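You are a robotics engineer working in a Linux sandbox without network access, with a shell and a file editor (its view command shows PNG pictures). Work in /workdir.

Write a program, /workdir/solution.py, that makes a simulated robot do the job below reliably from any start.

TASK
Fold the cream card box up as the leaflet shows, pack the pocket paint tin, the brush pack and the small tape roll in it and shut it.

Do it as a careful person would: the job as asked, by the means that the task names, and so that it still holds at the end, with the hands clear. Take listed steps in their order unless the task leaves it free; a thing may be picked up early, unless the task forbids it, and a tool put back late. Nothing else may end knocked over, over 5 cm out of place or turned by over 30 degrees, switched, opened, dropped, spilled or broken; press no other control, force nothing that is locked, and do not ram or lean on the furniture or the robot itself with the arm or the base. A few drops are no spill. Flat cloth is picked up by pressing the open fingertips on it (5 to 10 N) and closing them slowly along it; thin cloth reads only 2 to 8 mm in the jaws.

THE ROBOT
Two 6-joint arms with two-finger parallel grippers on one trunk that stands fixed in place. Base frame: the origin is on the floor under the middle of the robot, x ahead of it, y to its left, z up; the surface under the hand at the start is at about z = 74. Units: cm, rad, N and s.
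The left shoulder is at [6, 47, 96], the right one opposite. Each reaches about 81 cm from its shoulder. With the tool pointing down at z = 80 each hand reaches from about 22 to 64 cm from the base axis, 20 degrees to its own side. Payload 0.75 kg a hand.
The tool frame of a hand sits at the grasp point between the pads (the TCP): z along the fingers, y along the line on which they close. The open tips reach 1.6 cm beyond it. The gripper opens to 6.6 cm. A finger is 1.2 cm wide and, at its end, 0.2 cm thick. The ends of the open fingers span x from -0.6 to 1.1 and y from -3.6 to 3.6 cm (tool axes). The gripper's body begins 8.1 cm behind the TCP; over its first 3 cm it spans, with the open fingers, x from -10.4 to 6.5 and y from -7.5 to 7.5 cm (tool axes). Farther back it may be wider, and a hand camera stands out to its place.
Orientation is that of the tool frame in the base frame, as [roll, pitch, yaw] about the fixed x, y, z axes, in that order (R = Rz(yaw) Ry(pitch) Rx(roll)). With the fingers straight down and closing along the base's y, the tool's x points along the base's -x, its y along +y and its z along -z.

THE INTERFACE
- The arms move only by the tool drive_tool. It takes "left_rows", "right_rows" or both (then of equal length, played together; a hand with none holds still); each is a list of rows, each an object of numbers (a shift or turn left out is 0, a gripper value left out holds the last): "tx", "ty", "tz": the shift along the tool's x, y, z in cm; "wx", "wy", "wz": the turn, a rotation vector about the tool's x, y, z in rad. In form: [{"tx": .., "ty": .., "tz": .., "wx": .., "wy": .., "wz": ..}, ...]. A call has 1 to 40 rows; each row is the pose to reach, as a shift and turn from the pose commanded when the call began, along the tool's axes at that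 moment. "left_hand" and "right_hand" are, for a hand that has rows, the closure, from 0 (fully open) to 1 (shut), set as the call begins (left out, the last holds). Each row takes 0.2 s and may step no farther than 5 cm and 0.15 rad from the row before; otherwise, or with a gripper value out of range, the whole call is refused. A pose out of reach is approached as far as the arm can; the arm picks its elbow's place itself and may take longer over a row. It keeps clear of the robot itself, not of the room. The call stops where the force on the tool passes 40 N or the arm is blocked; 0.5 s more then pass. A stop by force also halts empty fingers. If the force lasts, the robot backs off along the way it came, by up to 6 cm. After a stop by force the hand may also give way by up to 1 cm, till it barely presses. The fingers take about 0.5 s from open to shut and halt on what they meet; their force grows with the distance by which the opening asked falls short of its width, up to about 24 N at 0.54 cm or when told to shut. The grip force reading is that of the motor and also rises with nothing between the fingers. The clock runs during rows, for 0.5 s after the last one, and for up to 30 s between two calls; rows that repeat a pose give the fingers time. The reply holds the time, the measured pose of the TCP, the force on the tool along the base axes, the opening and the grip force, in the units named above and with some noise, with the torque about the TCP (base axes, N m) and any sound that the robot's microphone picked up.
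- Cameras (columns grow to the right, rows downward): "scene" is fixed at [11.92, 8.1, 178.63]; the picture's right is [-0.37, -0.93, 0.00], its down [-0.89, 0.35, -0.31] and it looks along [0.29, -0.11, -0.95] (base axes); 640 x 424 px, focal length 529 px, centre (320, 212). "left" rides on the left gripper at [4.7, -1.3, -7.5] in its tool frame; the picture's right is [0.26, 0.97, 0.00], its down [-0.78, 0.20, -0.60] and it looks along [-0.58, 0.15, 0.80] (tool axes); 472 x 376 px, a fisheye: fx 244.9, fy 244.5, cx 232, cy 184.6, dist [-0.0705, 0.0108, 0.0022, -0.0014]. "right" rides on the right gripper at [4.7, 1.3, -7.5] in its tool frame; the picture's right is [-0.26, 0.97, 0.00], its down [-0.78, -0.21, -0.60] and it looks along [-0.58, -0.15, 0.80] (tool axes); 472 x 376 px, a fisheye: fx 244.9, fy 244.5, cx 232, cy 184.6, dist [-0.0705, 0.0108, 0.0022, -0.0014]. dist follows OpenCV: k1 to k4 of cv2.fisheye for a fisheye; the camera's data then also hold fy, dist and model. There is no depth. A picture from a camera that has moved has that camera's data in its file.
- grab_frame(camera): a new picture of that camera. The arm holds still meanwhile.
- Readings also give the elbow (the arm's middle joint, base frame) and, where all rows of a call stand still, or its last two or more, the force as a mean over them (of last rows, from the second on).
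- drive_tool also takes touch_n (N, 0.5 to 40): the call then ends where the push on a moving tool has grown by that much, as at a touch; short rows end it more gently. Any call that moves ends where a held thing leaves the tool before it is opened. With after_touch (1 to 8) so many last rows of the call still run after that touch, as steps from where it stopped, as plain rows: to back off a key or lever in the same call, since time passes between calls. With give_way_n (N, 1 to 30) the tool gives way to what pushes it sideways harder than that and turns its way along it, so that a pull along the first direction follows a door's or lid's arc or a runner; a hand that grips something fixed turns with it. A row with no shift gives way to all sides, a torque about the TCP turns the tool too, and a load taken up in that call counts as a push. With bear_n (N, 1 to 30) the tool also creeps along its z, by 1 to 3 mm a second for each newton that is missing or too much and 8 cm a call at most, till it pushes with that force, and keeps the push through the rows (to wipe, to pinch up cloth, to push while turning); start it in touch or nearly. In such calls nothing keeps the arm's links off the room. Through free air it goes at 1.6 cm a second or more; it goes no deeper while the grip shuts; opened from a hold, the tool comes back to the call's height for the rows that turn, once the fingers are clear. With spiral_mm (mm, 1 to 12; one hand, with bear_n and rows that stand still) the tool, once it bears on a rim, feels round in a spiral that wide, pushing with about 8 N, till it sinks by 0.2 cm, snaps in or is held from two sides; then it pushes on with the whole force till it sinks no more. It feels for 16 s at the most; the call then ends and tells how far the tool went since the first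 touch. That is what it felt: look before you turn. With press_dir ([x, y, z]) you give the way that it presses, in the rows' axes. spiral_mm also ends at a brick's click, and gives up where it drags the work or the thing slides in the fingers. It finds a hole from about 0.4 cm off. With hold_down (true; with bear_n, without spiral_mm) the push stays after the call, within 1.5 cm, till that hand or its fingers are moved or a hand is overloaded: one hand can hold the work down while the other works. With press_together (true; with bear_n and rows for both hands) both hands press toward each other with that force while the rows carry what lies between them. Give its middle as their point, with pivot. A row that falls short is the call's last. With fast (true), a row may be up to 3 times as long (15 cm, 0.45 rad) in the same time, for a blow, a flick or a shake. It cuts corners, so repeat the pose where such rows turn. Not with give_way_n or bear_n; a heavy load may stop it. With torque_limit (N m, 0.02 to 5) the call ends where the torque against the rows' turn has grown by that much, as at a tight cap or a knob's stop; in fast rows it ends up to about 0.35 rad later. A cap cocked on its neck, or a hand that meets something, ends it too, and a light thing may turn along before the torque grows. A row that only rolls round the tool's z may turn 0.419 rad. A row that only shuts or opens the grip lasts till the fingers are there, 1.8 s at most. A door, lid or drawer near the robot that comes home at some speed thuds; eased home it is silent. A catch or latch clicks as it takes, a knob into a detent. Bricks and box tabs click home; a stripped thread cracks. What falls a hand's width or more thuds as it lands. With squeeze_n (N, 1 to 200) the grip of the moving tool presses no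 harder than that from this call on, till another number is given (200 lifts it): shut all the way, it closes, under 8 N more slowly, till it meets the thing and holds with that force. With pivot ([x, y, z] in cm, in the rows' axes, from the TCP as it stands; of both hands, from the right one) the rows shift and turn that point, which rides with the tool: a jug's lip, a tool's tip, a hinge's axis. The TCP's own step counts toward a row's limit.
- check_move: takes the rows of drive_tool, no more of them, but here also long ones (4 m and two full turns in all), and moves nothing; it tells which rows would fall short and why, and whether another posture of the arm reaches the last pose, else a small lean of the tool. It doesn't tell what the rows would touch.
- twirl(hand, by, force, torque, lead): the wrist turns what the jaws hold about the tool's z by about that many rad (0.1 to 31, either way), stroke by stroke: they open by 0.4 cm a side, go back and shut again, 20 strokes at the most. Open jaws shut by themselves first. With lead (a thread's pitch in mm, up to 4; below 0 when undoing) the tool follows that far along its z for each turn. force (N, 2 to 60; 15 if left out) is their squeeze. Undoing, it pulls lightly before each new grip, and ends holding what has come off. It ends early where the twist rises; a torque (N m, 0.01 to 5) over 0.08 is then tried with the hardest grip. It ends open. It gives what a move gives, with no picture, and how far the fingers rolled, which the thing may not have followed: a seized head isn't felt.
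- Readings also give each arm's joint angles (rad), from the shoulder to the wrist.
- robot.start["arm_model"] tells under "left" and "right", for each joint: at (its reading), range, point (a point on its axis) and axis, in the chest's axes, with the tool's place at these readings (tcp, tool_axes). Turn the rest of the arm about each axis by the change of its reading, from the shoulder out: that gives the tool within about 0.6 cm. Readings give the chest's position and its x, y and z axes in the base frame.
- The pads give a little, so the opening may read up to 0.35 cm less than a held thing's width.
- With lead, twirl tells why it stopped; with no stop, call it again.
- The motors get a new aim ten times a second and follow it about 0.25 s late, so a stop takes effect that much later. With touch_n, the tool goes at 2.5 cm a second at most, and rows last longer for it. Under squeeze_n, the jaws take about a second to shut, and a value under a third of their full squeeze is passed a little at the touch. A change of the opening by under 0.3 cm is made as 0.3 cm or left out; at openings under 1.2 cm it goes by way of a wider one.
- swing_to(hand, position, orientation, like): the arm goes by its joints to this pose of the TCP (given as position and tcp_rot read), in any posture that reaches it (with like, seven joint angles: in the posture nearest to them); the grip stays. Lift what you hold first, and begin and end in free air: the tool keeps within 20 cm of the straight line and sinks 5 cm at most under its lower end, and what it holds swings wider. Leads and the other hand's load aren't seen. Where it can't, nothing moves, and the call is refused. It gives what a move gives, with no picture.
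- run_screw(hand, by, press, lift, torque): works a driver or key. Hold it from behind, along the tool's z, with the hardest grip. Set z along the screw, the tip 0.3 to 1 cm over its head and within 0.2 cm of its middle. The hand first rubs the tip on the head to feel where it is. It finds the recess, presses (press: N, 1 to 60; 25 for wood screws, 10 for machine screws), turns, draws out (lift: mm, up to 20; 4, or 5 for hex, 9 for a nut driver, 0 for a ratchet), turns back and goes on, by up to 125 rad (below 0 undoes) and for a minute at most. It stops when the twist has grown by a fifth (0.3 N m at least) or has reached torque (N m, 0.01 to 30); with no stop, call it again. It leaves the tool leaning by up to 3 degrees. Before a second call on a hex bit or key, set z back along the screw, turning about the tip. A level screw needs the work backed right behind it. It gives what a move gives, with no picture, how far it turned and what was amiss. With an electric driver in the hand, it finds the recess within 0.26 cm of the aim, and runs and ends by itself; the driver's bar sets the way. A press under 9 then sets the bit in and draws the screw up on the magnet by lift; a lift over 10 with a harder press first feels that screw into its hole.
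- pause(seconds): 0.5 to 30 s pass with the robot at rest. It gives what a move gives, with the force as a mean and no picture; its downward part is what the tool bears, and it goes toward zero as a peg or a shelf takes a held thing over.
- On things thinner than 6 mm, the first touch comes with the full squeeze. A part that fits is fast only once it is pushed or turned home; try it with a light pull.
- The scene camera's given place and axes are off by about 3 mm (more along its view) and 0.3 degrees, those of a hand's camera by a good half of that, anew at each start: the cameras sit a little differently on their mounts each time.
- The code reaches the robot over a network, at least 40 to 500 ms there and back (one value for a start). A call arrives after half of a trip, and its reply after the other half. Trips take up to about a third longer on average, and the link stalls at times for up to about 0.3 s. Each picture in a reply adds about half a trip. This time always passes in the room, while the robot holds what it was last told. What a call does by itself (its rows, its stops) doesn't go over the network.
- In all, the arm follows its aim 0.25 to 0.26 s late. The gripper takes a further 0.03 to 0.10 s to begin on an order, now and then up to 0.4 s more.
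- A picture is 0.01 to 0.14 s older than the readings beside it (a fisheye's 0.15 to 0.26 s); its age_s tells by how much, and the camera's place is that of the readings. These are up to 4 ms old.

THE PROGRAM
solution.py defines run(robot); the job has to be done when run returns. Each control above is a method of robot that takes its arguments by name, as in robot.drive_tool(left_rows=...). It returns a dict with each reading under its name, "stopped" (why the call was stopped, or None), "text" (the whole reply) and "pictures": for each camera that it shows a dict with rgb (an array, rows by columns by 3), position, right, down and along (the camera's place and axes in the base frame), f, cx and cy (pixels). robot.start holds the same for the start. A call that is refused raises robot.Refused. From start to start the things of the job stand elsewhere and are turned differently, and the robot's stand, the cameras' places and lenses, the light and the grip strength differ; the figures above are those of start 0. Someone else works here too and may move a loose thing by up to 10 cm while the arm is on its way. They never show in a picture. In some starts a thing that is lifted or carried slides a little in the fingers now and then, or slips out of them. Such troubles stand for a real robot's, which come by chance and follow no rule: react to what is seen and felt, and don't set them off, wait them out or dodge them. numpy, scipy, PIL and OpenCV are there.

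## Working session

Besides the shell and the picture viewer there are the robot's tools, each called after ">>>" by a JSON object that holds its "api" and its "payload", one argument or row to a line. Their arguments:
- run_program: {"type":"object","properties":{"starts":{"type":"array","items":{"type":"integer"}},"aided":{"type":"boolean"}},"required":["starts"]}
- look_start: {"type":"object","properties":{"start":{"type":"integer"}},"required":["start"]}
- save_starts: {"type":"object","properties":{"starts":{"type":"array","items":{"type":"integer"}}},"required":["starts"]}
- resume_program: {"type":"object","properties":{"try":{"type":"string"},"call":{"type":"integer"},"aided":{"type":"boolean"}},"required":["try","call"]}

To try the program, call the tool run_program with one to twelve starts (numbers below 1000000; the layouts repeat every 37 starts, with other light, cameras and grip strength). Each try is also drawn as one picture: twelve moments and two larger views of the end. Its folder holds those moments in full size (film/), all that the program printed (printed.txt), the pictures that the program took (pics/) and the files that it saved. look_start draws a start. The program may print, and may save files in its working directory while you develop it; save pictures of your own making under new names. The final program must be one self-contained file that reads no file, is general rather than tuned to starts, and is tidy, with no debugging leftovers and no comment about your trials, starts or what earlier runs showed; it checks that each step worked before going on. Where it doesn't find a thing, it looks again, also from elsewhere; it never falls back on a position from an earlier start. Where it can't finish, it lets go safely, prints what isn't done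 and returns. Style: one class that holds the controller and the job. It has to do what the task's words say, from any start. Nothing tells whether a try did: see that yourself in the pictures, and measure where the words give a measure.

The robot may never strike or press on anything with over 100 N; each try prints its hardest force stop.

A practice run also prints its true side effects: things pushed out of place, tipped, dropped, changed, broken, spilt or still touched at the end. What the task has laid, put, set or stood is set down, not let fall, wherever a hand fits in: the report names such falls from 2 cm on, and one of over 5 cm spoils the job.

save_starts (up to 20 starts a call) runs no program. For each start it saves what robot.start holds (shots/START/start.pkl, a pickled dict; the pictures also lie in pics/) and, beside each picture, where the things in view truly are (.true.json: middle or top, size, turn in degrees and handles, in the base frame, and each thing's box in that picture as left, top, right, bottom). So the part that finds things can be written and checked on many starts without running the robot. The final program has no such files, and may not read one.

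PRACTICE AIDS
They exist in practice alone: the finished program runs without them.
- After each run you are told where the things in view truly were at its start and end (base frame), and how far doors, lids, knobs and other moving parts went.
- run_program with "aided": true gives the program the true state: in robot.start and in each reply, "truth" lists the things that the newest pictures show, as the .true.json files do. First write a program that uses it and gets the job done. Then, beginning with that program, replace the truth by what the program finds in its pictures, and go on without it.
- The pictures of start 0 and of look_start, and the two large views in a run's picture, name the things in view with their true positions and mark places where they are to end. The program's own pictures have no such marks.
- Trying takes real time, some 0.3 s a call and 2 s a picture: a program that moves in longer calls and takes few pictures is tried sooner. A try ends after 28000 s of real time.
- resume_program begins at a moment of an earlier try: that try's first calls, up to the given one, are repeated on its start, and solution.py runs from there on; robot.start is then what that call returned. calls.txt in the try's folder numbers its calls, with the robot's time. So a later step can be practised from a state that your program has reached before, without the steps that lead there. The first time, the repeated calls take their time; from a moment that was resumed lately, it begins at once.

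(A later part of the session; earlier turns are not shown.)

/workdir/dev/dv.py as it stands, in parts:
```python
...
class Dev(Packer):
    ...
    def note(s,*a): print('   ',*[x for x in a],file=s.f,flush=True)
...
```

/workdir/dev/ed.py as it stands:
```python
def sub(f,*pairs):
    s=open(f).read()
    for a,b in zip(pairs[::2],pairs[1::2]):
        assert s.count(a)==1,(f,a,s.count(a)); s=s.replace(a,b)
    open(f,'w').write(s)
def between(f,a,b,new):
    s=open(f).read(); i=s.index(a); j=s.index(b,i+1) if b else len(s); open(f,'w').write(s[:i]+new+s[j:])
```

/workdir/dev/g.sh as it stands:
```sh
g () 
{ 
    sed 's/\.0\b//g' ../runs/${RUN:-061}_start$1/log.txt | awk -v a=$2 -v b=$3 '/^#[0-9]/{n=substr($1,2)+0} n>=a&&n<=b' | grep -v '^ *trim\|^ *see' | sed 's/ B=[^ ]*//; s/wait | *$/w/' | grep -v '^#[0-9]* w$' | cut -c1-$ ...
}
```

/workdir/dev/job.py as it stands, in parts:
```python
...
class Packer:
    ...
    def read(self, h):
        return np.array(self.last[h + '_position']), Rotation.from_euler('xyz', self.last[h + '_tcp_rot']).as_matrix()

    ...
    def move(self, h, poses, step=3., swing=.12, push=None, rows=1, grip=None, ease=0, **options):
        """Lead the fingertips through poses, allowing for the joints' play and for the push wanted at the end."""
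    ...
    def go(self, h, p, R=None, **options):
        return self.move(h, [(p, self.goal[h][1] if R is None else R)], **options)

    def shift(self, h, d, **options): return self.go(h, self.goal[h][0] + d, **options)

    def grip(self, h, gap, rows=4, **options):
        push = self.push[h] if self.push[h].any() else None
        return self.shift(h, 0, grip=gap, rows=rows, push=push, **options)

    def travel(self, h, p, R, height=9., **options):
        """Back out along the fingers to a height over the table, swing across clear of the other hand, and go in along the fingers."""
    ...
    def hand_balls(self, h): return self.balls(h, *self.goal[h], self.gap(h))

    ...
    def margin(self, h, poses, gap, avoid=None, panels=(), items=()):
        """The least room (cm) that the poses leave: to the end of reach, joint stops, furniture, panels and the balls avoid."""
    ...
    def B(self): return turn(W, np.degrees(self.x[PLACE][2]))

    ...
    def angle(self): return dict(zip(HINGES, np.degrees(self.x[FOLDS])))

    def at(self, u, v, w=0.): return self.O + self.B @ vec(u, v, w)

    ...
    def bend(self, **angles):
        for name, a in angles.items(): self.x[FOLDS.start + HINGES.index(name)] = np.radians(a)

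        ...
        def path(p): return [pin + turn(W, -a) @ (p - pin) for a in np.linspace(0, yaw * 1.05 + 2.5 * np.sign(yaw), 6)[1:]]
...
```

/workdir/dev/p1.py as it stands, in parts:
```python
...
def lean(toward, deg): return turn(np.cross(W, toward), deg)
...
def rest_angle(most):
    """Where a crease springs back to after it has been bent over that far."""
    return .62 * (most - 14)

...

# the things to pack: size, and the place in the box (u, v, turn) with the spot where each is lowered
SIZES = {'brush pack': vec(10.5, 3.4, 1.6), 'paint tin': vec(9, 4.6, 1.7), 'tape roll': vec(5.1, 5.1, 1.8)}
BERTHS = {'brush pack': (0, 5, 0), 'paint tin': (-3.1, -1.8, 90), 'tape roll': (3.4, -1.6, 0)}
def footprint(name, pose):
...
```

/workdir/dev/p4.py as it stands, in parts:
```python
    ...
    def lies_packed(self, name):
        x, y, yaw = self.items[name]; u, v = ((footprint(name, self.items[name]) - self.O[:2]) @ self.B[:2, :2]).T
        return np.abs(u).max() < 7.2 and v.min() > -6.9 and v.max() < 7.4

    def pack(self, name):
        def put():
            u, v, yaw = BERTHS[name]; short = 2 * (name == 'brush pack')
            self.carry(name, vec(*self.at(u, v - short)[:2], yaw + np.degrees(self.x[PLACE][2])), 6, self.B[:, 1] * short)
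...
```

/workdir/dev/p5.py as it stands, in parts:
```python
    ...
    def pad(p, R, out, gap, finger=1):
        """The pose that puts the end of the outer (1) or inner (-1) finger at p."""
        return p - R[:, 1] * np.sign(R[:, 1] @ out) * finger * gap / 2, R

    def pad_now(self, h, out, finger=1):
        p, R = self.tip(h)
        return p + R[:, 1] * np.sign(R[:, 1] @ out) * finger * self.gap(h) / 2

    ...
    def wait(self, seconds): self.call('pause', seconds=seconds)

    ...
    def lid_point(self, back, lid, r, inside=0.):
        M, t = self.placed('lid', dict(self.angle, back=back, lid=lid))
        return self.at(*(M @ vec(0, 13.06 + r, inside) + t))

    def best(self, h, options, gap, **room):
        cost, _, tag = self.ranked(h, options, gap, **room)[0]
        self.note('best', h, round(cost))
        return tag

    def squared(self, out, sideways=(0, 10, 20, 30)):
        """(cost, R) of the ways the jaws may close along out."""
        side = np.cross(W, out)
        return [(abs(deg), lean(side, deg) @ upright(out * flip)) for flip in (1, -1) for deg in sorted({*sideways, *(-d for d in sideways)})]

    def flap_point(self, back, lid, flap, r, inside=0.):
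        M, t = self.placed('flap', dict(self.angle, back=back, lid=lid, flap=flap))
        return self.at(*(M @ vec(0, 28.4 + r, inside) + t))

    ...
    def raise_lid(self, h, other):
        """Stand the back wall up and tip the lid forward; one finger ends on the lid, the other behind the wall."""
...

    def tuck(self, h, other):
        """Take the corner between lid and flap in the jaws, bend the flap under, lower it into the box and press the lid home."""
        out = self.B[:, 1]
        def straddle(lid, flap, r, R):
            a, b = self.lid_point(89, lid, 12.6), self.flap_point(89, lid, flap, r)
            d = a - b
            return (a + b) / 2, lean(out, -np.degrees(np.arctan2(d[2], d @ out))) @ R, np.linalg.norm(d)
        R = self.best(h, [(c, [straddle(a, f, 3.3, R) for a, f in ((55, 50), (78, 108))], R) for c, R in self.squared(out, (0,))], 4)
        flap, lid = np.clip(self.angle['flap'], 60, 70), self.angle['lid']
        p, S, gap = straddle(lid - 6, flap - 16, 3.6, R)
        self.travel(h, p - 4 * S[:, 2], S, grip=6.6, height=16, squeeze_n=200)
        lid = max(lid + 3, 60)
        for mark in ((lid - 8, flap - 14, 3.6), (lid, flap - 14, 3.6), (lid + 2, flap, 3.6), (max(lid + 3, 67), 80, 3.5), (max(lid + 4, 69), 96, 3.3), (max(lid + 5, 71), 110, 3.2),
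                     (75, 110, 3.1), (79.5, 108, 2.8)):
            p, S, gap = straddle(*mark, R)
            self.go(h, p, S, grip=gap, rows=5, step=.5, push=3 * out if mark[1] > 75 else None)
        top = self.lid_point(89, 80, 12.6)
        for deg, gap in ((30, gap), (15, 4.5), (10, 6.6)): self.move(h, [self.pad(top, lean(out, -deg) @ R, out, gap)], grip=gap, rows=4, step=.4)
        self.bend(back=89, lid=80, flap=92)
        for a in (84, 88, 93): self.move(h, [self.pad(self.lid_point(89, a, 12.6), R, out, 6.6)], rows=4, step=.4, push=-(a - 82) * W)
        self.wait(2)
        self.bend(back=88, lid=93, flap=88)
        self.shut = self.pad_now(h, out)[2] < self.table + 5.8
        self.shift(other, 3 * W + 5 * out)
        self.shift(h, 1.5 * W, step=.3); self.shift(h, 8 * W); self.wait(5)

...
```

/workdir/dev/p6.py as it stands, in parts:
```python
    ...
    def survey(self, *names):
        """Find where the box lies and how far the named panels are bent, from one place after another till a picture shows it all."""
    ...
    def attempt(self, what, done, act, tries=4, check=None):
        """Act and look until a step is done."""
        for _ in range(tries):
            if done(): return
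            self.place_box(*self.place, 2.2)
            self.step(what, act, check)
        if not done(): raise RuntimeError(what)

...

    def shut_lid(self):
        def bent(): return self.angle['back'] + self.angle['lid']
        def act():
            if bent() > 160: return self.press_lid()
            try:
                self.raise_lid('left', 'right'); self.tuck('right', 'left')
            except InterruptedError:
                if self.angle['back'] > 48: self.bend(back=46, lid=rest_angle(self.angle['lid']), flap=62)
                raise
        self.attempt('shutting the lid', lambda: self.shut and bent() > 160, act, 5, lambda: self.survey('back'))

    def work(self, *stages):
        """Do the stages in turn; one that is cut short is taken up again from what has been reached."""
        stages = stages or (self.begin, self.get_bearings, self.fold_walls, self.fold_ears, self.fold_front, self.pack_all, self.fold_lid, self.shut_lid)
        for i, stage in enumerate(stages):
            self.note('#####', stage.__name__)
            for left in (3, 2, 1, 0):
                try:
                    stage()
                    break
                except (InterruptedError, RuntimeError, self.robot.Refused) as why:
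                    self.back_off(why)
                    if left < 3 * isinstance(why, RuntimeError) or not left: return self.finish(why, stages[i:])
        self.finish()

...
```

```bash
cd /workdir/dev; cat > t44.sh <<'E'
# lock_tabs segments, condensed
for s in "$@"; do echo "-- $s"; sed 's/\.0\b//g; s/ B=[^ ]*//' ../runs/${RUN:-061}_start$s/log.txt | grep -v '^ *trim\|^ *see' | awk '/pinch/{on=1} /SURVEY|BACK OFF/{on=0} on' | sed 's/stopped in row/STOP/; s/the force on the tool passed its limit at//; s/ e[-0-9.,]* F[-0-9]*,[-0-9]*,/ F/; s/ \(nf\|ff\|nb\|fb\|N\|F\|bk\|in\|fr\)=[-0-9]*//g; s/ | */ /; s/^#[0-9]* //; s/(the read.*//; s/hand out of.*/OOR/' | grep -v '^wait *$\|^pic' | sed 's/^wait/w/; s/^\([lr]\) [-0-9.]*,/\1/' | tr '\n' ';' | sed 's/ ;/;/g; s/;    pinch/\npinch/g'; echo; done
E
bash t44.sh 2 7 0 8 1 4 16
```

```text
-- 2
    pinch 0.9; l -0.3,5.3,1.5 F-5 g0 rim=57; l -0.2,5.2,8.8 F-5 g0 rim=58; l 7.4,-4.2,10.8 F0 g4; pic left; l 5.5,-7.9,8.1 F2 g0; l 5.4,-7.9,6.4 F2 g0; l 5.5,-7.8,5.7 F16 g0 rim=59; l 5.5,-7.8,5.7 F26 g0 rim=60; l 5.6,-7.8,5.7 F28 g0; r -2.8,-8,1.6 F31 g0.8 rim=63;w rim=70; r -3.4,-8.7,0.4 F-4 g1.5 rim=69; r -3.2,-8.1,2 F-6 g2 rim=71; l 5.5,-7.8,5.6 F29 g0 rim=72; l 5.5,-7.8,5.6 F26 g0; r -3,-7.9,2.4 F1 g0.8 rim=70; l 5.6,-7.8,5.6 F29 g0; l 5.6,-7.7,5.6 F32 g0; r -3,-7.9,2.4 F12 g0.8; r -4.4,-8.5,0.4 F15 g1.4 rim=71; r -3.3,-8,2.2 F-5 g1.8 rim=72; l 5.5,-7.8,5.6 F26 g0; l 5.5,-7.8,5.5 F28 g0; r -3.2,-7.8,2.6 F7 g0.8 rim=71; l 5.6,-7.7,5.6 F31 g0 rim=70; r -3.1,-7.8,2.6 F30 g0.8;w rim=71; r -3.9,-8.4,0.4 F10 g1.5; r -3.2,-8,2.3 F-6 g1.9; r -3.1,-7.8,2.4 F-2 g0.8 rim=70; l 5.6,-7.7,5.6 F29 g0; r -3.1,-7.8,2.4 F13 g0.8; r -4.1,-8.4,0.3 F11 g1.5 rim=71; r -3.2,-8,2 F-5 g1.9; l 5.6,-7.8,5.5 F29 g0 rim=72; l 5.6,-7.7,5.5 F22 g0; l 5.6,-7.7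,5.5 F24 g0; r -3,-7.7,2.6 F-0 g0.8 rim=71; l 5.6,-7.6,5.5 F31 g0; l 5.6,-7.6,5.5 F33 g0; r -3,-7.8,2.6 F15 g0.8; r -4.1,-8.6,0.3 F11 g1.4; r -3.2,-8.1,2.2 F-5 g2 rim=72; l 5.6,-7.7,5.5 F28 g0; r -3.1,-7.8,2.5 F8 g0.8 rim=71; l 5.6,-7.6,5.5 F34 g0 rim=70; r -3,-7.9,2.5 F35 g0.8 rim=71; r -3.9,-8.4,0.4 F9 g1.5; r -3.3,-8,2.1 F-6 g2 rim=72; l 5.6,-7.7,5.5 F27 g0; l 5.2,-5.8,8 F-4 g0 rim=53; r -3.2,-7.9,2.2 F3 g6.6 rim=40; r -3.1,-7.9,9 F-4 g6.6
pinch 0.79; l -0.3,6.1,0.7 F-10 g0; l -0.1,5.7,8.9 F-6 g0 rim=60; l -10.2,-7.8,10.5 F1 g4; pic left; l -5.7,-7.7,8.1 F2 g0; l -5.7,-7.7,6.3 F3 g0; l -5.6,-8,5.9 F16 g0;w rim=61; l -5.6,-8.1,5.8 F26 g0; l -5.5,-8.2,5.8 F31 g0 rim=62; r 1.4,-8.4,1.4 F19 g0.8 rim=63;w rim=69; r 0.7,-8.7,0.3 F-4 g1.5 rim=70; r 0.7,-8.3,2 F-6 g2; l -5.5,-8.3,5.6 F26 g0; r 0.9,-8.3,2.3 F0 g0.8 rim=69; l -5.4,-8.2,5.6 F34 g0; l -5.4,-8.2,5.6 F30 g0; r 0.9,-8.3,2.3 F18 g0.8;w rim=70; r 0.1,-8.6,0.3 F14 g1.4 rim=86 heard: click, click;w rim=87; r 1,-8.3,2 F-4 g1.9 rim=88; r 0.8,-8,2 F-3 g2.4; l -5.5,-8.2,5.4 F25 g0; l -5.6,-6.1,8.1 F-5 g0 rim=87; r 1.2,-7.6,2.8 F-2 g6.6; r 1,-7.9,9.1 F-5 g6.6;
-- 7
    pinch 1.48; l -0.1,5.5,1.1 F-6 g0 rim=47; l -0.1,5.4,8.8 F-6 g0 rim=55; l 7.8,-5.4,11.2 F-0 g4 rim=58; pic left; l 5.7,-7.8,8.1 F3 g0 rim=59; l 5.6,-7.8,6.3 F3 g0; l 5.6,-7.7,5.5 F17 g0 rim=60; l 5.6,-7.8,5.6 F24 g0; l 5.6,-7.8,5.6 F31 g0 rim=61; l 5.6,-7.8,5.6 F32 g0 rim=62;w rim=63; r -3.1,-7.8,1.5 F29 g0.9 rim=69;w rim=88 heard: click, click; r -3.4,-8.2,2 F-7 g1.4 rim=93; l 5.6,-7.7,5.2 F26 g0 rim=94; l 5.5,-5.8,7.9 F-4 g0 rim=92; r -3.3,-7.8,2.5 F-4 g6.6; r -3.3,-7.9,9.3 F-5 g6.6;
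-- 0
    pinch 1.66; l 0.3,5.3,1.4 F-5 g0 rim=27; l 0,5.5,8.9 F-6 g0 rim=30; l -8.7,-7.9,11.3 F0 g4 rim=56;w rim=57; pic left; l -5.2,-7.8,8.2 F2 g0 rim=58; l -5.3,-8.1,6.6 F3 g0; l -5.4,-7.9,5.5 F16 g0 rim=59; l -5.3,-7.9,5.5 F22 g0 rim=60; l -5.3,-7.9,5.5 F32 g0;w rim=61; r 1.5,-7.9,1.8 F31 g0.9 rim=69;w rim=85 heard: click, click; r 1.2,-8,2.7 F-6 g1.3 rim=87; l -5.3,-7.8,5.2 F27 g0 rim=89; l -5.5,-6,8.4 F-4 g0 rim=87; r 1.2,-7.9,3 F1 g6.6; r 1.1,-8.1,9.5 F-8 g6.6;
-- 8
    pinch 1.36; l -0.4,5.2,1.2 F-6 g0 rim=38; l -0.1,5,9 F-5 g0 rim=44; l 7.8,-4.5,11 F1 g4 rim=56;w rim=57; pic left; l 5.9,-7.8,8.3 F2 g0; l 5.7,-7.8,6.4 F4 g0 rim=58; l 5.8,-7.9,5.8 F16 g0;w rim=59; l 5.9,-8,5.8 F25 g0; l 5.9,-8,5.8 F31 g0; r -3,-7.6,2.4 F35 g0.8 rim=61;w rim=69; r -3.8,-8.8,0.4 F-8 g1.5; r -3.3,-8.1,2.5 F-8 g2 rim=70; l 5.7,-8.1,5.7 F27 g0; r -3.2,-7.9,2.7 F7 g0.8 rim=69; l 5.8,-8,5.7 F31 g0; r -3.2,-7.9,2.7 F29 g0.8;w rim=70; r -4.1,-8.6,0.4 F2 g1.5; r -3.1,-8,2.5 F-8 g1.9; l 5.7,-8,5.7 F27 g0; r -3.1,-7.9,2.7 F2 g0.8 rim=69; l 5.8,-8,5.7 F32 g0; r -3.1,-7.9,2.7 F31 g0.8 rim=70;w rim=71; r -4,-8.7,0.3 F7 g1.4; r -3,-8,2.8 F-5 g1.9; l 5.8,-8.1,5.6 F25 g0 rim=72; r -2.9,-7.8,3 F12 g0.8 rim=71; l 5.8,-7.9,5.6 F29 g0; l 5.8,-7.9,5.6 F33 g0; r -2.9,-7.8,3 F31 g0.8;w rim=72; r -4.2,-8.7,0.3 F8 g1.4 rim=71; r -3.1,-8,2.6 F-7 g2 rim=72; l 5.7,-8.1,5.6 F28 g0; l 5.7,-8.1,5.6 F21 g0; l 5.7,-8.1,5.6 F28 g0; l 5.7,-8,5.6 F23 g0; r -3.1,-7.7,3.1 F4 g0.8 rim=71; l 5.8,-8,5.6 F29 g0; l 5.8,-7.9,5.6 F30 g0; l 5.8,-7.9,5.6 F34 g0; l 5.8,-7.9,5.6 F27 g0 rim=70; r -3.1,-7.7,3.1 F32 g0.8;w rim=71; r -4.2,-8.8,0.3 F8 g1.4; r -3.1,-8,2.6 F-6 g2; l 5.7,-8,5.5 F30 g0 rim=72; l 5.7,-8,5.5 F24 g0; l 5.7,-8,5.5 F27 g0; l 5.7,-8,5.5 F21 g0; r -3,-7.7,3.2 F8 g0.8 rim=71; l 5.8,-7.9,5.5 F30 g0; r -3,-7.7,3.2 F33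 g0.8; r -4,-8.8,0.3 F10 g1.4; r -3.2,-8.1,2.6 F-7 g2 rim=72; l 5.7,-8,5.5 F28 g0; l 5.9,-5.9,8.2 F-3 g0 rim=50; r -3.3,-7.7,3 F3 g6.6 rim=39; r -3.4,-7.6,9.9 F-6 g6.6
pinch 0.8; l -0.1,5.4,1.4 F-5 g0; l -0,5.3,9.2 F-5 g0; l 7.8,-4.2,10.8 F0 g4; pic left; l 5.7,-7.7,8.2 F2 g0; l 5.7,-7.7,6.5 F3 g0; l 5.8,-7.8,5.7 F13 g0 rim=60; l 5.8,-7.9,5.7 F22 g0; l 5.8,-7.9,5.7 F29 g0 rim=61; l 5.8,-7.9,5.7 F34 g0; r -3,-8,1.1 F14 g0.8 rim=62;w rim=68; r -3.5,-9,0.4 F-4 g1.5 rim=87 heard: click, click;w rim=88; r -3.2,-8.3,1.7 F-7 g2 rim=94; r -3.2,-8,2 F-5 g2.5; l 5.7,-7.9,5.3 F22 g0; l 5.6,-5.6,8.4 F-5 g0 rim=92; r -3.2,-7.8,2.1 F-4 g6.6; r -3.3,-7.8,9 F-5 g6.6;
-- 1
    pinch 1.25; l 0,5.5,1.4 F-5 g0 rim=52; l 0,5.4,9 F-6 g0 rim=56; l -8.9,-6.7,11.4 F1 g4 rim=58; pic left; l -5.5,-8.1,8.6 F2 g0; l -5.4,-8,6.7 F3 g0; l -5.5,-7.7,5.5 F12 g0;w rim=59; l -5.4,-7.7,5.5 F23 g0; l -5.4,-7.7,5.5 F30 g0;w rim=60; l -5.4,-7.6,5.5 F32 g0; r 3.3,-7.8,2.1 F32 g0.8 rim=66;w rim=71; r 2.5,-8.8,0.3 F-7 g1.5; r 3,-8.1,2.5 F-7 g1.9; l -5.5,-7.7,5.4 F24 g0; r 3.1,-8,2.7 F6 g0.8; l -5.5,-7.6,5.4 F30 g0; r 3.1,-8,2.7 F28 g0.8; r 2,-8.5,0.2 F4 g1.5; r 3.1,-7.9,3 F-3 g2; l -5.5,-7.6,5.4 F31 g0 rim=72; l -5.5,-7.6,5.4 F24 g0; r 3.2,-7.9,3.3 F6 g0.8 rim=71; l -5.5,-7.6,5.4 F33 g0; l -5.5,-7.6,5.4 F29 g0; l -5.5,-7.6,5.4 F31 g0; l -5.4,-7.6,5.4 F33 g0; r 3.3,-7.8,3.3 F36 g0.8;w rim=72; r 2.2,-8.5,0.6 F-0 g1.5 rim=63 STOP 1 (left hand):  43 N
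pinch 0.8; l -0.1,6,1.3 F-6 g0; l -0.4,9.5,9 F-4 g0; l -10.1,-7.7,10.3 F2 g4; pic left; l -5.7,-7.7,8.1 F2 g0; l -5.6,-7.7,6.2 F4 g0; l -5.5,-7.9,5.6 F14 g0 rim=60; l -5.4,-8,5.6 F23 g0 rim=61; l -5.4,-8,5.6 F30 g0; l -5.4,-8,5.5 F32 g0;w rim=62; r 1.5,-8.2,1.1 F12 g0.8 rim=63;w rim=69; r 1.5,-8.2,1 F0 g1.4 rim=70 right OOR; r 0.2,-7.8,0.2 F-3 g1.9 rim=71; l -5.4,-8.1,5.4 F28 g0; l -5.4,-8.1,5.4 F24 g0; r 0.3,-7.9,0.3 F10 g0.8 rim=70; l -5.3,-8,5.4 F29 g0; r 0.3,-7.9,0.3 F34 g0.8 rim=71;w rim=77; r 0.4,-8.1,0.2 F3 g1.4 rim=78 STOP 1 (right hand):  53 N
pinch 0.81; l -0.5,6.1,0.8 F-6 g0; l -0.4,6,8.8 F-5 g0; l -10.2,-7.8,10.4 F2 g4; pic left; l -5.6,-7.8,8.3 F2 g0; l -5.7,-7.7,6.3 F4 g0; l -5.7,-7.9,5.5 F14 g0;w rim=63; l -5.6,-7.9,5.5 F22 g0; l -5.6,-7.9,5.5 F30 g0;w rim=64; r -0.4,-7.9,1.1 F28 g0.8 rim=81 heard: click, click;w rim=91; r -0.4,-7.8,2.3 F-5 g1.3; l -5.6,-8,5.2 F25 g0; l -5.8,-5.9,7.9 F-4 g0 rim=89; r -0.4,-7.8,2.4 F-4 g6.6; r -0.3,-7.8,9.2 F-5 g6.6;
-- 4
    pinch 1.26; l -0.1,5.8,1.3 F-6 g0 rim=52; l -0.1,5.7,9.1 F-5 g0 rim=56; l 6.5,-5.4,11.8 F1 g4 rim=58; pic left; l 5.5,-7.6,8.4 F1 g0; l 5.4,-7.7,6.5 F3 g0; l 5.4,-7.7,5.4 F17 g0 rim=59;w rim=60; l 5.4,-7.8,5.4 F23 g0; l 5.4,-7.8,5.4 F30 g0; l 5.4,-7.8,5.4 F33 g0; r -2.9,-8.1,2.2 F30 g0.8 rim=61;w rim=71; r -3.7,-9.2,0.5 F-6 g1.5; r -3.3,-8.6,2.5 F-7 g2; l 5.2,-7.8,5.3 F25 g0; r -3.3,-8.4,2.6 F4 g0.8; l 5.3,-7.7,5.3 F33 g0 rim=70; l 5.3,-7.7,5.3 F25 g0; l 5.3,-7.7,5.3 F36 g0; l 5.3,-7.7,5.3 F25 g0; r -3.3,-8.2,2.6 F30 g0.8; r -4.1,-8.9,0.4 F9 g1.5; r -3.4,-8.3,2.6 F-5 g2 rim=71; r -3.4,-8.1,2.7 F5 g0.8; l 5.3,-7.7,5.3 F34 g0;w rim=70; r -3.4,-8.1,2.7 F28 g0.8 rim=71; r -4.3,-8.8,0.4 F9 g1.5; r -3.3,-8.3,2.6 F-4 g2; l 5.3,-7.7,5.3 F23 g0 rim=72; r -3.2,-8.2,2.8 F4 g0.8 rim=71; l 5.3,-7.6,5.2 F35 g0; l 5.3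,-7.6,5.2 F27 g0; r -3.2,-8.2,2.7 F29 g0.8; r -4.1,-8.9,0.5 F11 g1.5; r -3.2,-8.3,2.5 F-6 g1.9; r -3.2,-8.2,2.5 F5 g0.8; r -3.2,-8.2,2.5 F29 g0.8 rim=70;w rim=71; r -4,-8.8,0.5 F9 g1.5; r -3.3,-8.4,2.5 F-5 g1.9; l 5.3,-7.7,5.3 F27 g0 rim=72; r -3.2,-8.2,2.8 F5 g0.8 rim=71; l 5.4,-7.7,5.2 F29 g0 rim=70; l 5.4,-7.7,5.2 F35 g0; l 5.4,-7.6,5.2 F29 g0; r -3.2,-8.2,2.8 F30 g0.8;w rim=71; r -4.2,-9,0.4 F9 g1.4 rim=70; r -3.3,-8.3,2.5 F-6 g2 rim=71; l 5.3,-7.7,5.2 F23 g0; l 5.5,-5.7,8.1 F-4 g0 rim=51; r -3.4,-8.3,2.3 F2 g6.6 rim=39; r -3.2,-8.1,9.7 F-5 g6.6
pinch 0.81; l -0.2,5.8,1 F-6 g0 rim=59; l -0.2,5.7,8.7 F-6 g0; l 8.2,-5.5,11.7 F0 g4; pic left; l 7.3,-8,8.6 F1 g0; l 7.1,-7.9,6.5 F3 g0; l 6.9,-7.9,5.5 F18 g0 rim=60;w rim=61; l 7,-8,5.5 F24 g0; l 7,-8,5.5 F27 g0; l 7,-8,5.5 F28 g0; r -2.7,-7.8,2 F32 g0.8 rim=68;w rim=71; r -3.2,-9.1,0.4 F-6 g1.5; r -2.7,-8.4,2.2 F-7 g1.9; l 6.9,-8,5.4 F28 g0 rim=72; l 6.9,-8,5.4 F27 g0; l 6.9,-8,5.4 F22 g0; l 6.9,-7.9,5.4 F20 g0; r -2.6,-7.9,2.9 F5 g0.8 rim=71; l 7,-7.9,5.4 F32 g0; r -2.6,-7.9,2.9 F28 g0.8;w rim=72; r -3.4,-8.9,0.4 F7 g1.4 rim=71; r -2.7,-8.2,2.7 F-5 g1.9 rim=72; l 6.9,-7.9,5.4 F26 g0; l 6.9,-7.9,5.4 F23 g0; l 6.9,-7.9,5.4 F23 g0; r -2.7,-7.9,3.1 F4 g0.8 rim=71; l 7,-7.9,5.4 F30 g0 rim=70; l 7,-7.9,5.4 F32 g0; r -2.6,-7.9,3.1 F28 g0.8;w rim=71; r -3.5,-8.7,0.3 F5 g1.5; r -2.6,-8,3 F-5 g1.9; l 7,-7.9,5.4 F30 g0 rim=72; l 7,-7.9,5.4 F22 g0; r -2.5,-7.8,3.4 F7 g0.8 rim=71; l 7,-7.8,5.4 F25 g0;w rim=70; l 7,-7.8,5.4 F34 g0; l 7,-7.8,5.4 F30 g0; l 7,-7.8,5.4 F34 g0; r -2.5,-7.8,3.3 F30 g0.8 rim=71; r -3.5,-8.7,0.3 F7 g1.5; r -2.6,-8,2.9 F-5 g1.9 rim=72; l 7,-7.9,5.4 F28 g0; l 7,-7.9,5.4 F22 g0; r -2.5,-7.9,3.2 F3 g0.8 rim=71; l 7,-7.8,5.4 F29 g0;w rim=70; l 6.9,-7.9,5.5 F0 g0 STOP 5 (left hand):  40 N
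pinch 0.81; l -0.2,5.4,1.2 F-6 g0 rim=59; l -0.2,5.5,8.9 F-7 g0 rim=60; l 8,-4.5,11.2 F1 g4; pic left; l 7.3,-8,8.5 F1 g0; l 7.2,-8,6.7 F2 g0; l 7,-7.9,5.6 F16 g0;w rim=61; l 7,-7.9,5.5 F24 g0; l 7,-7.9,5.5 F28 g0; l 7,-7.9,5.5 F34 g0; r -2.6,-7.8,1.8 F32 g0.8 rim=68;w rim=90 heard: click, click; r -2.8,-7.8,2.2 F-6 g1.4 rim=94; l 7,-7.7,5.2 F25 g0; l 7.3,-5.7,8.1 F-4 g0 rim=92; r -3,-7.8,2.4 F3 g6.5; r -2.9,-7.7,9.8 F-5 g6.5;
-- 16
    pinch 1.28; l 0.1,5.7,1.2 F-5 g0 rim=51; l 0.1,5.6,8.9 F-5 g0 rim=56; l 7.5,-4.3,10.8 F1 g4 rim=58; pic left; l 5.5,-7.8,8 F2 g0; l 5.6,-7.7,6.4 F3 g0; l 5.6,-7.9,5.7 F16 g0 rim=59;w rim=60; l 5.7,-7.9,5.7 F26 g0; l 5.7,-7.9,5.7 F30 g0;w rim=61; l 5.8,-7.9,5.7 F31 g0;w rim=62; r -3.2,-7.9,1.9 F29 g0.8 rim=63;w rim=71; r -3.8,-8.8,0.3 F-4 g1.5 rim=70; r -3.5,-8,2.2 F-5 g2 rim=71; l 5.7,-8,5.6 F28 g0; r -3.4,-7.9,2.4 F0 g0.8; l 5.8,-7.9,5.6 F33 g0 rim=70; r -3.5,-8,2.4 F12 g0.8;w rim=71; r -4.5,-8.9,0.3 F9 g1.5; r -3.5,-8.1,2.1 F-6 g2; l 5.7,-8,5.6 F27 g0; l 5.7,-8,5.6 F25 g0; r -3.5,-8,2.4 F-0 g0.8 rim=70; l 5.7,-7.9,5.6 F32 g0; r -3.5,-8,2.5 F15 g0.8 rim=71; r -4.4,-8.9,0.3 F10 g1.4; r -3.6,-8.2,2.1 F-6 g1.9; l 5.7,-8,5.6 F24 g0 rim=72; r -3.5,-8.1,2.2 F-3 g0.8 rim=71; l 5.8,-7.9,5.6 F33 g0; l 5.8,-7.9,5.6 F29 g0; l 5.8,-7.9,5.6 F31 g0; r -3.5,-8.2,2.3 F14 g0.8; r -4.5,-8.9,0.3 F7 g1.5; r -3.6,-8.2,2.2 F-5 g1.9; l 5.7,-8,5.5 F28 g0 rim=72; l 5.7,-8,5.5 F26 g0; r -3.5,-8,2.5 F5 g0.8 rim=70; l 5.8,-7.8,5.5 F34 g0; r -3.4,-8,2.5 F34 g0.8 rim=71;w rim=72; r -4.1,-8.7,0.3 F14 g1.4 rim=71; r -3.5,-8.3,2.2 F-6 g2 rim=72; l 5.8,-7.9,5.5 F26 g0; l 5.8,-7.9,5.5 F26 g0; r -3.5,-7.9,2.6 F5 g0.8 rim=71; l 5.9,-7.8,5.5 F31 g0; l 5.9,-7.8,5.5 F31 g0 rim=70; r -3.5,-7.9,2.6 F33 g0.8;w rim=72; r -4.2,-8.7,0.3 F9 g1.5 rim=71; r -3.5,-8.2,2.2 F-4 g1.9 rim=72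; l 5.9,-7.9,5.5 F28 g0; l 5.5,-5.7,7.9 F-3 g0 rim=56; r -3.4,-7.7,2.6 F3 g6.6 rim=40; r -3.9,-7.9,9 F-5 g6.6
pinch 0.8; l -0.3,5.3,1.3 F-5 g0; l -0.1,5.1,8.9 F-5 g0 rim=60; l 7.5,-4.3,10.7 F-0 g4; pic left; l 5.6,-7.6,7.9 F2 g0; l 5.5,-7.7,6.3 F3 g0; l 5.5,-7.8,5.8 F18 g0 rim=61;w rim=62; l 5.5,-7.8,5.7 F28 g0; l 5.5,-7.9,5.7 F30 g0;w rim=63; l 5.5,-7.9,5.7 F30 g0; r -3.2,-7.8,1.2 F23 g0.8 rim=68;w rim=84 heard: click, click; r -3.5,-8.3,0.3 F2 g1.7 rim=86 STOP 2 (right hand):  53 N;
```

```bash
cd /workdir/dev; cat > e7.py <<'E'
from ed import sub, between
between('p5.py','    def tuck(self, h, other):','\x00END',None) if 0 else 0
s=open('p5.py').read(); s=s[:s.index('    def tuck(self, h, other):')]
s+='''    def tuck(self, h):
        """Take the corner between lid and flap in the jaws, bend the flap under, lower it into the box and press the lid home."""
        out = self.B[:, 1]
        def straddle(lid, flap, r, R):
            a, b = self.lid_point(89, lid, 12.6), self.flap_point(89, lid, flap, r)
            d = a - b
            return (a + b) / 2, lean(out, -np.degrees(np.arctan2(d[2], d @ out))) @ R, np.linalg.norm(d)
        R = self.best(h, [(c, [straddle(a, f, 3.3, R) for a, f in ((55, 50), (78, 108))], R) for c, R in self.squared(out, (0,))], 4)
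        lid, flap = max(self.angle['lid'] + 3, 60), np.clip(self.angle['flap'], 60, 70) - 14
        marks = [(lid - 8, flap, 3.6), (lid, flap, 3.6), (lid + 2, flap + 14, 3.6), (max(lid + 3, 67), 80, 3.5), (max(lid + 4, 69), 96, 3.3), (max(lid + 5, 71), 110, 3.2)]
        ajar = [(70, 55, 3.6), (74, 62, 3.6), (75, 85, 3.2)]
        p, S, _ = straddle(*(ajar if lid > 73 else marks)[0], R)
        self.travel(h, p - 4 * S[:, 2], S, grip=6.6, height=16, squeeze_n=200)
        for marks in (ajar if lid > 73 else marks, ajar, ajar):
            for mark in marks + [(75, 110, 3.1), (79.5, 108, 2.8), (83, 104, 2.1)]:
                p, S, gap = straddle(*mark, R)
                self.go(h, p, S, grip=gap, rows=5, step=.5, push=3 * out if mark[1] > 75 else None)
            self.bend(back=89, lid=83, flap=92)
            for a, deg, gap in ((84, 25, gap), (85, 12, 4.5), (86, 5, 6.6), (88, 0, 6.6), (90, 0, 6.6), (92, 0, 6.6), (93.5, 0, 6.6), (95, 0, 6.6)):
                self.move(h, [self.pad(self.lid_point(89, a, 12.6), lean(out, -deg) @ R, out, gap)], grip=gap, rows=3, step=.4, push=-3 * W)
                if self.last[h + '_force'][2] > 17: break
            self.wait(2)
            self.shut = self.pad_now(h, out)[2] < self.table + 5.7
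            self.shift(h, 2.5 * W, step=.3)
            if self.shut: break
        self.bend(back=88, lid=93 if self.shut else 80, flap=88)
'''
open('p5.py','w').write(s)
between('p6.py','    def shut_lid(self):','    def work(','''    def shut_lid(self):
        def bent(): return self.angle['back'] + self.angle['lid']
        def act():
            self.shut, propped = False, bent() < 155
            try:
                if propped: self.raise_lid('left', 'right')
                self.tuck('right')
            except InterruptedError:
                if self.angle['back'] > 48 and self.angle['lid'] < 70: self.bend(back=46, lid=rest_angle(self.angle['lid']), flap=62)
                raise
            if propped: self.shift('left', 3 * W + 5 * self.B[:, 1])
            self.shift('right', 7 * W); self.wait(5)
        self.attempt('shutting the lid', lambda: self.shut and bent() > 160, act, 5, lambda: self.survey('back'))

''')
sub('p1.py',"'paint tin': (-3.1, -1.8, 90)","'paint tin': (-3.1, -1.15, 90)")
sub('p1.py',"# the things to pack: size, and the place in the box (u, v, turn) with the spot where each is lowered","# the things to pack: size, and the place in the box (u, v, turn, how far short of it each is lowered)")
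sub('p1.py',"BERTHS = {'brush pack': (0, 5, 0), 'paint tin': (-3.1, -1.15, 90), 'tape roll': (3.4, -1.6, 0)}","BERTHS = {'brush pack': (0, 5.1, 0, 2), 'paint tin': (-3, -1.1, 90, .7), 'tape roll': (3.4, -1.6, 0, 0)}")
sub('p4.py',"u, v, yaw = BERTHS[name]; short = 2 * (name == 'brush pack')","u, v, yaw, short = BERTHS[name]")
sub('p4.py',"v.min() > -6.9 and v.max() < 7.4","v.min() > -6.5 and v.max() < 8")
E
cat ed.py; python3 e7.py; ./mk; for s in 4 8 16 2; do grep -n -B1 "pinch" ../runs/061_start$s/log.txt | head -2 | cut -c1-60; done; grep -n "best right" -B1 ../runs/061_start{0,1,16}/log.txt | tail -40 | grep '#' | cut -c1-60 | tail -22
```

```text
def sub(f,*pairs):
    s=open(f).read()
    for a,b in zip(pairs[::2],pairs[1::2]):
        assert s.count(a)==1,(f,a,s.count(a)); s=s.replace(a,b)
    open(f,'w').write(s)
def between(f,a,b,new):
    s=open(f).read(); i=s.index(a); j=s.index(b,i+1) if b else len(s); open(f,'w').write(s[:i]+new+s[j:])
679-#517  r -2.9,-7.4,2.5 e0.1,0.3,1.2 F-5,-2,13 g1.3 | rim=
680:    pinch 1.26
823-#627  r -2.7,-7.6,2.6 e0.3,0.2,1.3 F-1,-3,16 g1.4 | rim=
824:    pinch 1.36
840-#623  r -3.3,-7.3,2.2 e-0.3,0.4,0.9 F-5,-3,10 g1.3 | rim
841:    pinch 1.28
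669-#510  r -3.0,-8.1,1.7 e0.0,-0.3,0.4 F-6,-11,12 g0.9 | ri
670:    pinch 0.9
../runs/061_start1/log.txt-1420-#1089  r -0.2,-11.9,6.9 e-0.
../runs/061_start16/log.txt-1413-#1048  l -9.3,32.7,17.3 e0.
../runs/061_start16/log.txt-1452-#1082  r 0.3,-11.7,6.9 e0.4
../runs/061_start16/log.txt-1500-#1118  l -9.1,32.7,17.2 e-0
../runs/061_start16/log.txt-1520-#1134  r 0.1,-11.9,7.1 e0.1
../runs/061_start16/log.txt-1587-#1181  l -8.9,32.9,17.1 e0.
../runs/061_start16/log.txt-1607-#1197  r 0.1,-11.8,7.1 e0.1
```

```bash
cd /workdir/dev; . ./g.sh; g 4 514 540 110
```

```text
#514  r -3,-7.3,2.8 e-0.1,-0,0.3 F-7,-5,7 g2.5 | fr=91 in=141
#515  r -3.1,-7.1,2.8 e-0.1,0.4,0.6 F-4,0,4 g1.9 | rim=16 in=139
#516  r -3,-7.1,2.6 e0,0.6,1.3 F-3,0,13 g1.9 | rim=19 in=137
#517  r -2.9,-7.4,2.5 e0.1,0.3,1.2 F-5,-2,13 g1.3 | rim=38 in=130
    pinch 1.26
#518  l -0.1,5.8,1.3 e0,0.1,-0 F-1,1,-6 g0 | bk=-1 rim=52 in=125
#519  l -0.1,5.7,9.1 e-0.1,0.1,0.1 F-1,-1,-5 g0 | rim=56 in=123
#520  l 6.5,-5.4,11.8 e-0.1,-0,0.2 F-6,7,1 g4 | rim=58 in=121
#522  pic left | 
#523  l 5.5,-7.6,8.4 e0,0.2,0.2 F-8,12,1 g0 | 
#524  l 5.4,-7.7,6.5 e-0.1,0.1,0 F-2,3,3 g0 | 
#525  l 5.4,-7.7,5.4 e-0.1,0.1,0.2 F2,1,17 g0 | fr=90 rim=59 in=120
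#526 wait | rim=60
#527  l 5.4,-7.8,5.4 e-0.1,0,0.2 F2,-1,23 g0 | 
#529  l 5.4,-7.8,5.4 e-0.1,0.1,0.2 F3,-3,30 g0 | 
#531  l 5.4,-7.8,5.4 e-0.1,0.1,0.2 F0,1,33 g0 | in=119
#533  r -2.9,-8.1,2.2 e0.4,0.2,0.9 F7,8,30 g0.8 | bk=-0 rim=61 in=118
#534 wait | rim=71 in=110
#535  r -3.7,-9.2,0.5 e-0.4,-0.9,-0.8 F7,14,-6 g1.5 | in=109
#537  r -3.3,-8.6,2.5 e-0.1,-0.3,0.1 F1,-2,-7 g2 | in=108
#538  l 5.2,-7.8,5.3 e-0.3,0,0.1 F0,-1,25 g0 | in=107
#540  r -3.3,-8.4,2.6 e-0,-0.2,0.2 F-6,-9,4 g0.8 | bk=-1 in=110
```

```bash
cd /workdir; cat > solution.py <<'E'
import sys; sys.path.insert(0,'/workdir/dev')
from dv import *
def run(robot):
    c=Dev(robot,[('061_start4',534)]); c.digits=0; c.rescue=False
    h='right'; out=-c.B[:,1]; low,R=c.goal[h]; u=(c.B.T@(low-c.O))[0]
    c.go(h,low+.5*W,push=0*W,rows=4)
    c.go(h,low+1.5*W,grip=2.2,rows=6,squeeze_n=200)
    c.go(h,c.at(u,-7.8,6.6),grip=2.6,step=.6)
    c.note(c.margin(h,[c.goal[h]],2.6,c.hand_balls('left')))
    c.grip(h,0,rows=3); c.wait(1)
    for f in (6,12,18,22):
        c.go(h,c.at(u,-7.8,5.2),step=.4,rows=3,push=-f*W); c.wait(2)
        if 'click' in c.heard: break
    c.shift(h,2*W); c.shift('left',2*W); c.wait(3)
E
```

```text
(no output)
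```

>>> {"api": "resume_program", "payload": {
  "try": "061_start4",
  "call": 534,
  "aided": true
}}

```text
start 4: the program ran to its end; ended at 1250 s after 10 calls; force stops 0; side effects: none; picture: runs/062_start4/film.png
truly, at the start (base frame, cm): cream card box middle [44.3, 5.4, 74.1], turned -7.0 degrees; pocket paint tin middle [63.2, -18.0, 74.8], turned -57.0 degrees; cream card box inside top [44.3, 5.6, 74.3], turned -7.0 degrees; brush pack middle [42.5, -19.5, 74.8], turned 140.0 degrees; small tape roll middle [27.4, -16.0, 74.9], turned -57.0 degrees; cream card box back wall middle [45.6, 15.9, 74.1], turned to -0.0 degrees (shut 90.0, open 0.0); cream card box left back ear middle [34.6, 17.3, 74.1], turned to 0.0 degrees (shut 90.0, open 0.0); cream card box left side middle [33.2, 6.8, 74.1], turned to 0.0 degrees (shut 90.0, open 0.0); cream card box lid middle [46.9, 25.9, 74.1], turned to 0.0 degrees (shut 90.0, open 0.0); cream card box left lid wing middle [36.9, 27.5, 74.1], turned to 0.0 degrees (shut 90.0, open 0.0); cream card box right back ear middle [56.6, 14.5, 74.1], turned to 0.0 degrees (shut 90.0, open 0.0); cream card box right side middle [55.3, 4.0, 74.1], turned to 0.0 degrees (shut 90.0, open 0.0); cream card box front wall middle [42.9, -5.2, 74.1], turned to -0.0 degrees (shut 90.0, open 0.0); cream card box left front ear middle [31.9, -3.9, 74.1], turned to -0.0 degrees (shut 90.0, open 0.0); cream card box wall top middle [42.6, -7.9, 74.1], turned to -0.0 degrees (shut 90.0, open 0.0); cream card box right lid wing middle [56.9, 25.0, 74.1], turned to 0.0 degrees (shut 90.0, open 0.0)
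truly, at the end (base frame, cm): cream card box middle [37.8, 7.9, 74.2], turned 12.0 degrees; pocket paint tin middle [63.2, -18.0, 74.8], turned -57.0 degrees; cream card box inside top [37.8, 8.0, 74.3], turned 12.0 degrees; brush pack middle [42.5, -19.5, 74.8], turned 140.0 degrees; small tape roll middle [27.4, -16.0, 74.9], turned -57.0 degrees; cream card box wall top middle [39.5, 0.2, 79.0], turned to 92.4 degrees (shut 90.0, open 0.0); cream card box left front ear middle [33.9, -1.0, 76.5], turned to 89.6 degrees (shut 90.0, open 0.0); cream card box inner wall middle [39.4, 0.6, 76.6], turned to 86.8 degrees (shut 90.0, open 0.0); cream card box front wall middle [39.5, -0.1, 76.6], turned to 89.4 degrees (shut 90.0, open 0.0); cream card box right side middle [46.2, 9.6, 76.6], turned to 91.5 degrees (shut 90.0, open 0.0); cream card box left side middle [29.4, 6.1, 76.6], turned to 91.5 degrees (shut 90.0, open 0.0); cream card box right back ear middle [42.0, 16.5, 76.5], turned to 94.3 degrees (shut 90.0, open 0.0); cream card box left back ear middle [30.5, 14.1, 76.5], turned to 93.6 degrees (shut 90.0, open 0.0); cream card box back wall middle [35.6, 18.3, 74.2], turned to -0.0 degrees (shut 90.0, open 0.0); box leaflet middle [68.7, 12.9, 87.3], turned -92.0 degrees; cream card box lid middle [33.6, 28.1, 74.1], turned to -0.0 degrees (shut 90.0, open 0.0)
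truly, parts that move: cream card box back wall turns from 90 (shut) to 0 (open) degrees: -0 at the start, -1.2 to 0.1 on the way, -0 at the end; cream card box left back ear turns from 90 (shut) to 0 (open) degrees: 0 at the start, -71.7 to 161.1 on the way, 93.6 at the end; cream card box left side turns from 90 (shut) to 0 (open) degrees: 0 at the start, 0 to 158.7 on the way, 91.5 at the end; cream card box lid turns from 90 (shut) to 0 (open) degrees: 0 at the start, -0.3 to 0 on the way, -0 at the end; cream card box left lid wing turns from 90 (shut) to 0 (open) degrees: 0 at the start, 0 to 0 on the way, 0 at the end; cream card box right back ear turns from 90 (shut) to 0 (open) degrees: 0 at the start, -72.8 to 162 on the way, 94.3 at the end; cream card box right side turns from 90 (shut) to 0 (open) degrees: 0 at the start, 0 to 159.2 on the way, 91.5 at the end; cream card box front wall turns from 90 (shut) to 0 (open) degrees: -0 at the start, -0 to 90.7 on the way, 89.4 at the end
('061_start4', 534)
```

```bash
cd /workdir/runs; cut -c1-140 $(ls -d 0* | tail -1)/log.txt
```

```text
#535  r -3.0,-8.5,2.2 e0.2,-0.2,0.4 F1,-3,-12 g0.8 | in=109.0 B=38.0,7.6,0.1/12/0
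#536  r -3.3,-8.2,3.2 e-0.0,0.0,0.4 F1,0,-4 g2.2 | in=107.0 B=38.0,7.6,0.0/12/0
#537  r -3.3,-7.8,6.9 e-0.0,0.0,0.3 F0,0,-5 g2.6 | rim=72.0
    -0.006236449648497455
#538  r -3.4,-7.8,6.5 e-0.2,-0.0,-0.1 F2,3,3 g0.0 | 
#539 wait | 
#540  r -3.5,-8.0,5.4 e-0.3,-0.2,0.2 F-3,-4,12 g0.0 | in=106.0
#541 wait | rim=95.0 in=86.0 heard: click, click
#542  r -3.1,-7.8,7.5 e0.2,-0.0,0.3 F0,-0,-4 g0.0 | B=38.0,7.6,0.1/12/0
#543  l 5.4,-7.8,6.8 e-0.1,0.0,-0.4 F1,-2,-4 g0.0 | fr=89.0 rim=92.0 in=87.0 B=37.8,7.9,0.1/12/0
#544 wait | 
```

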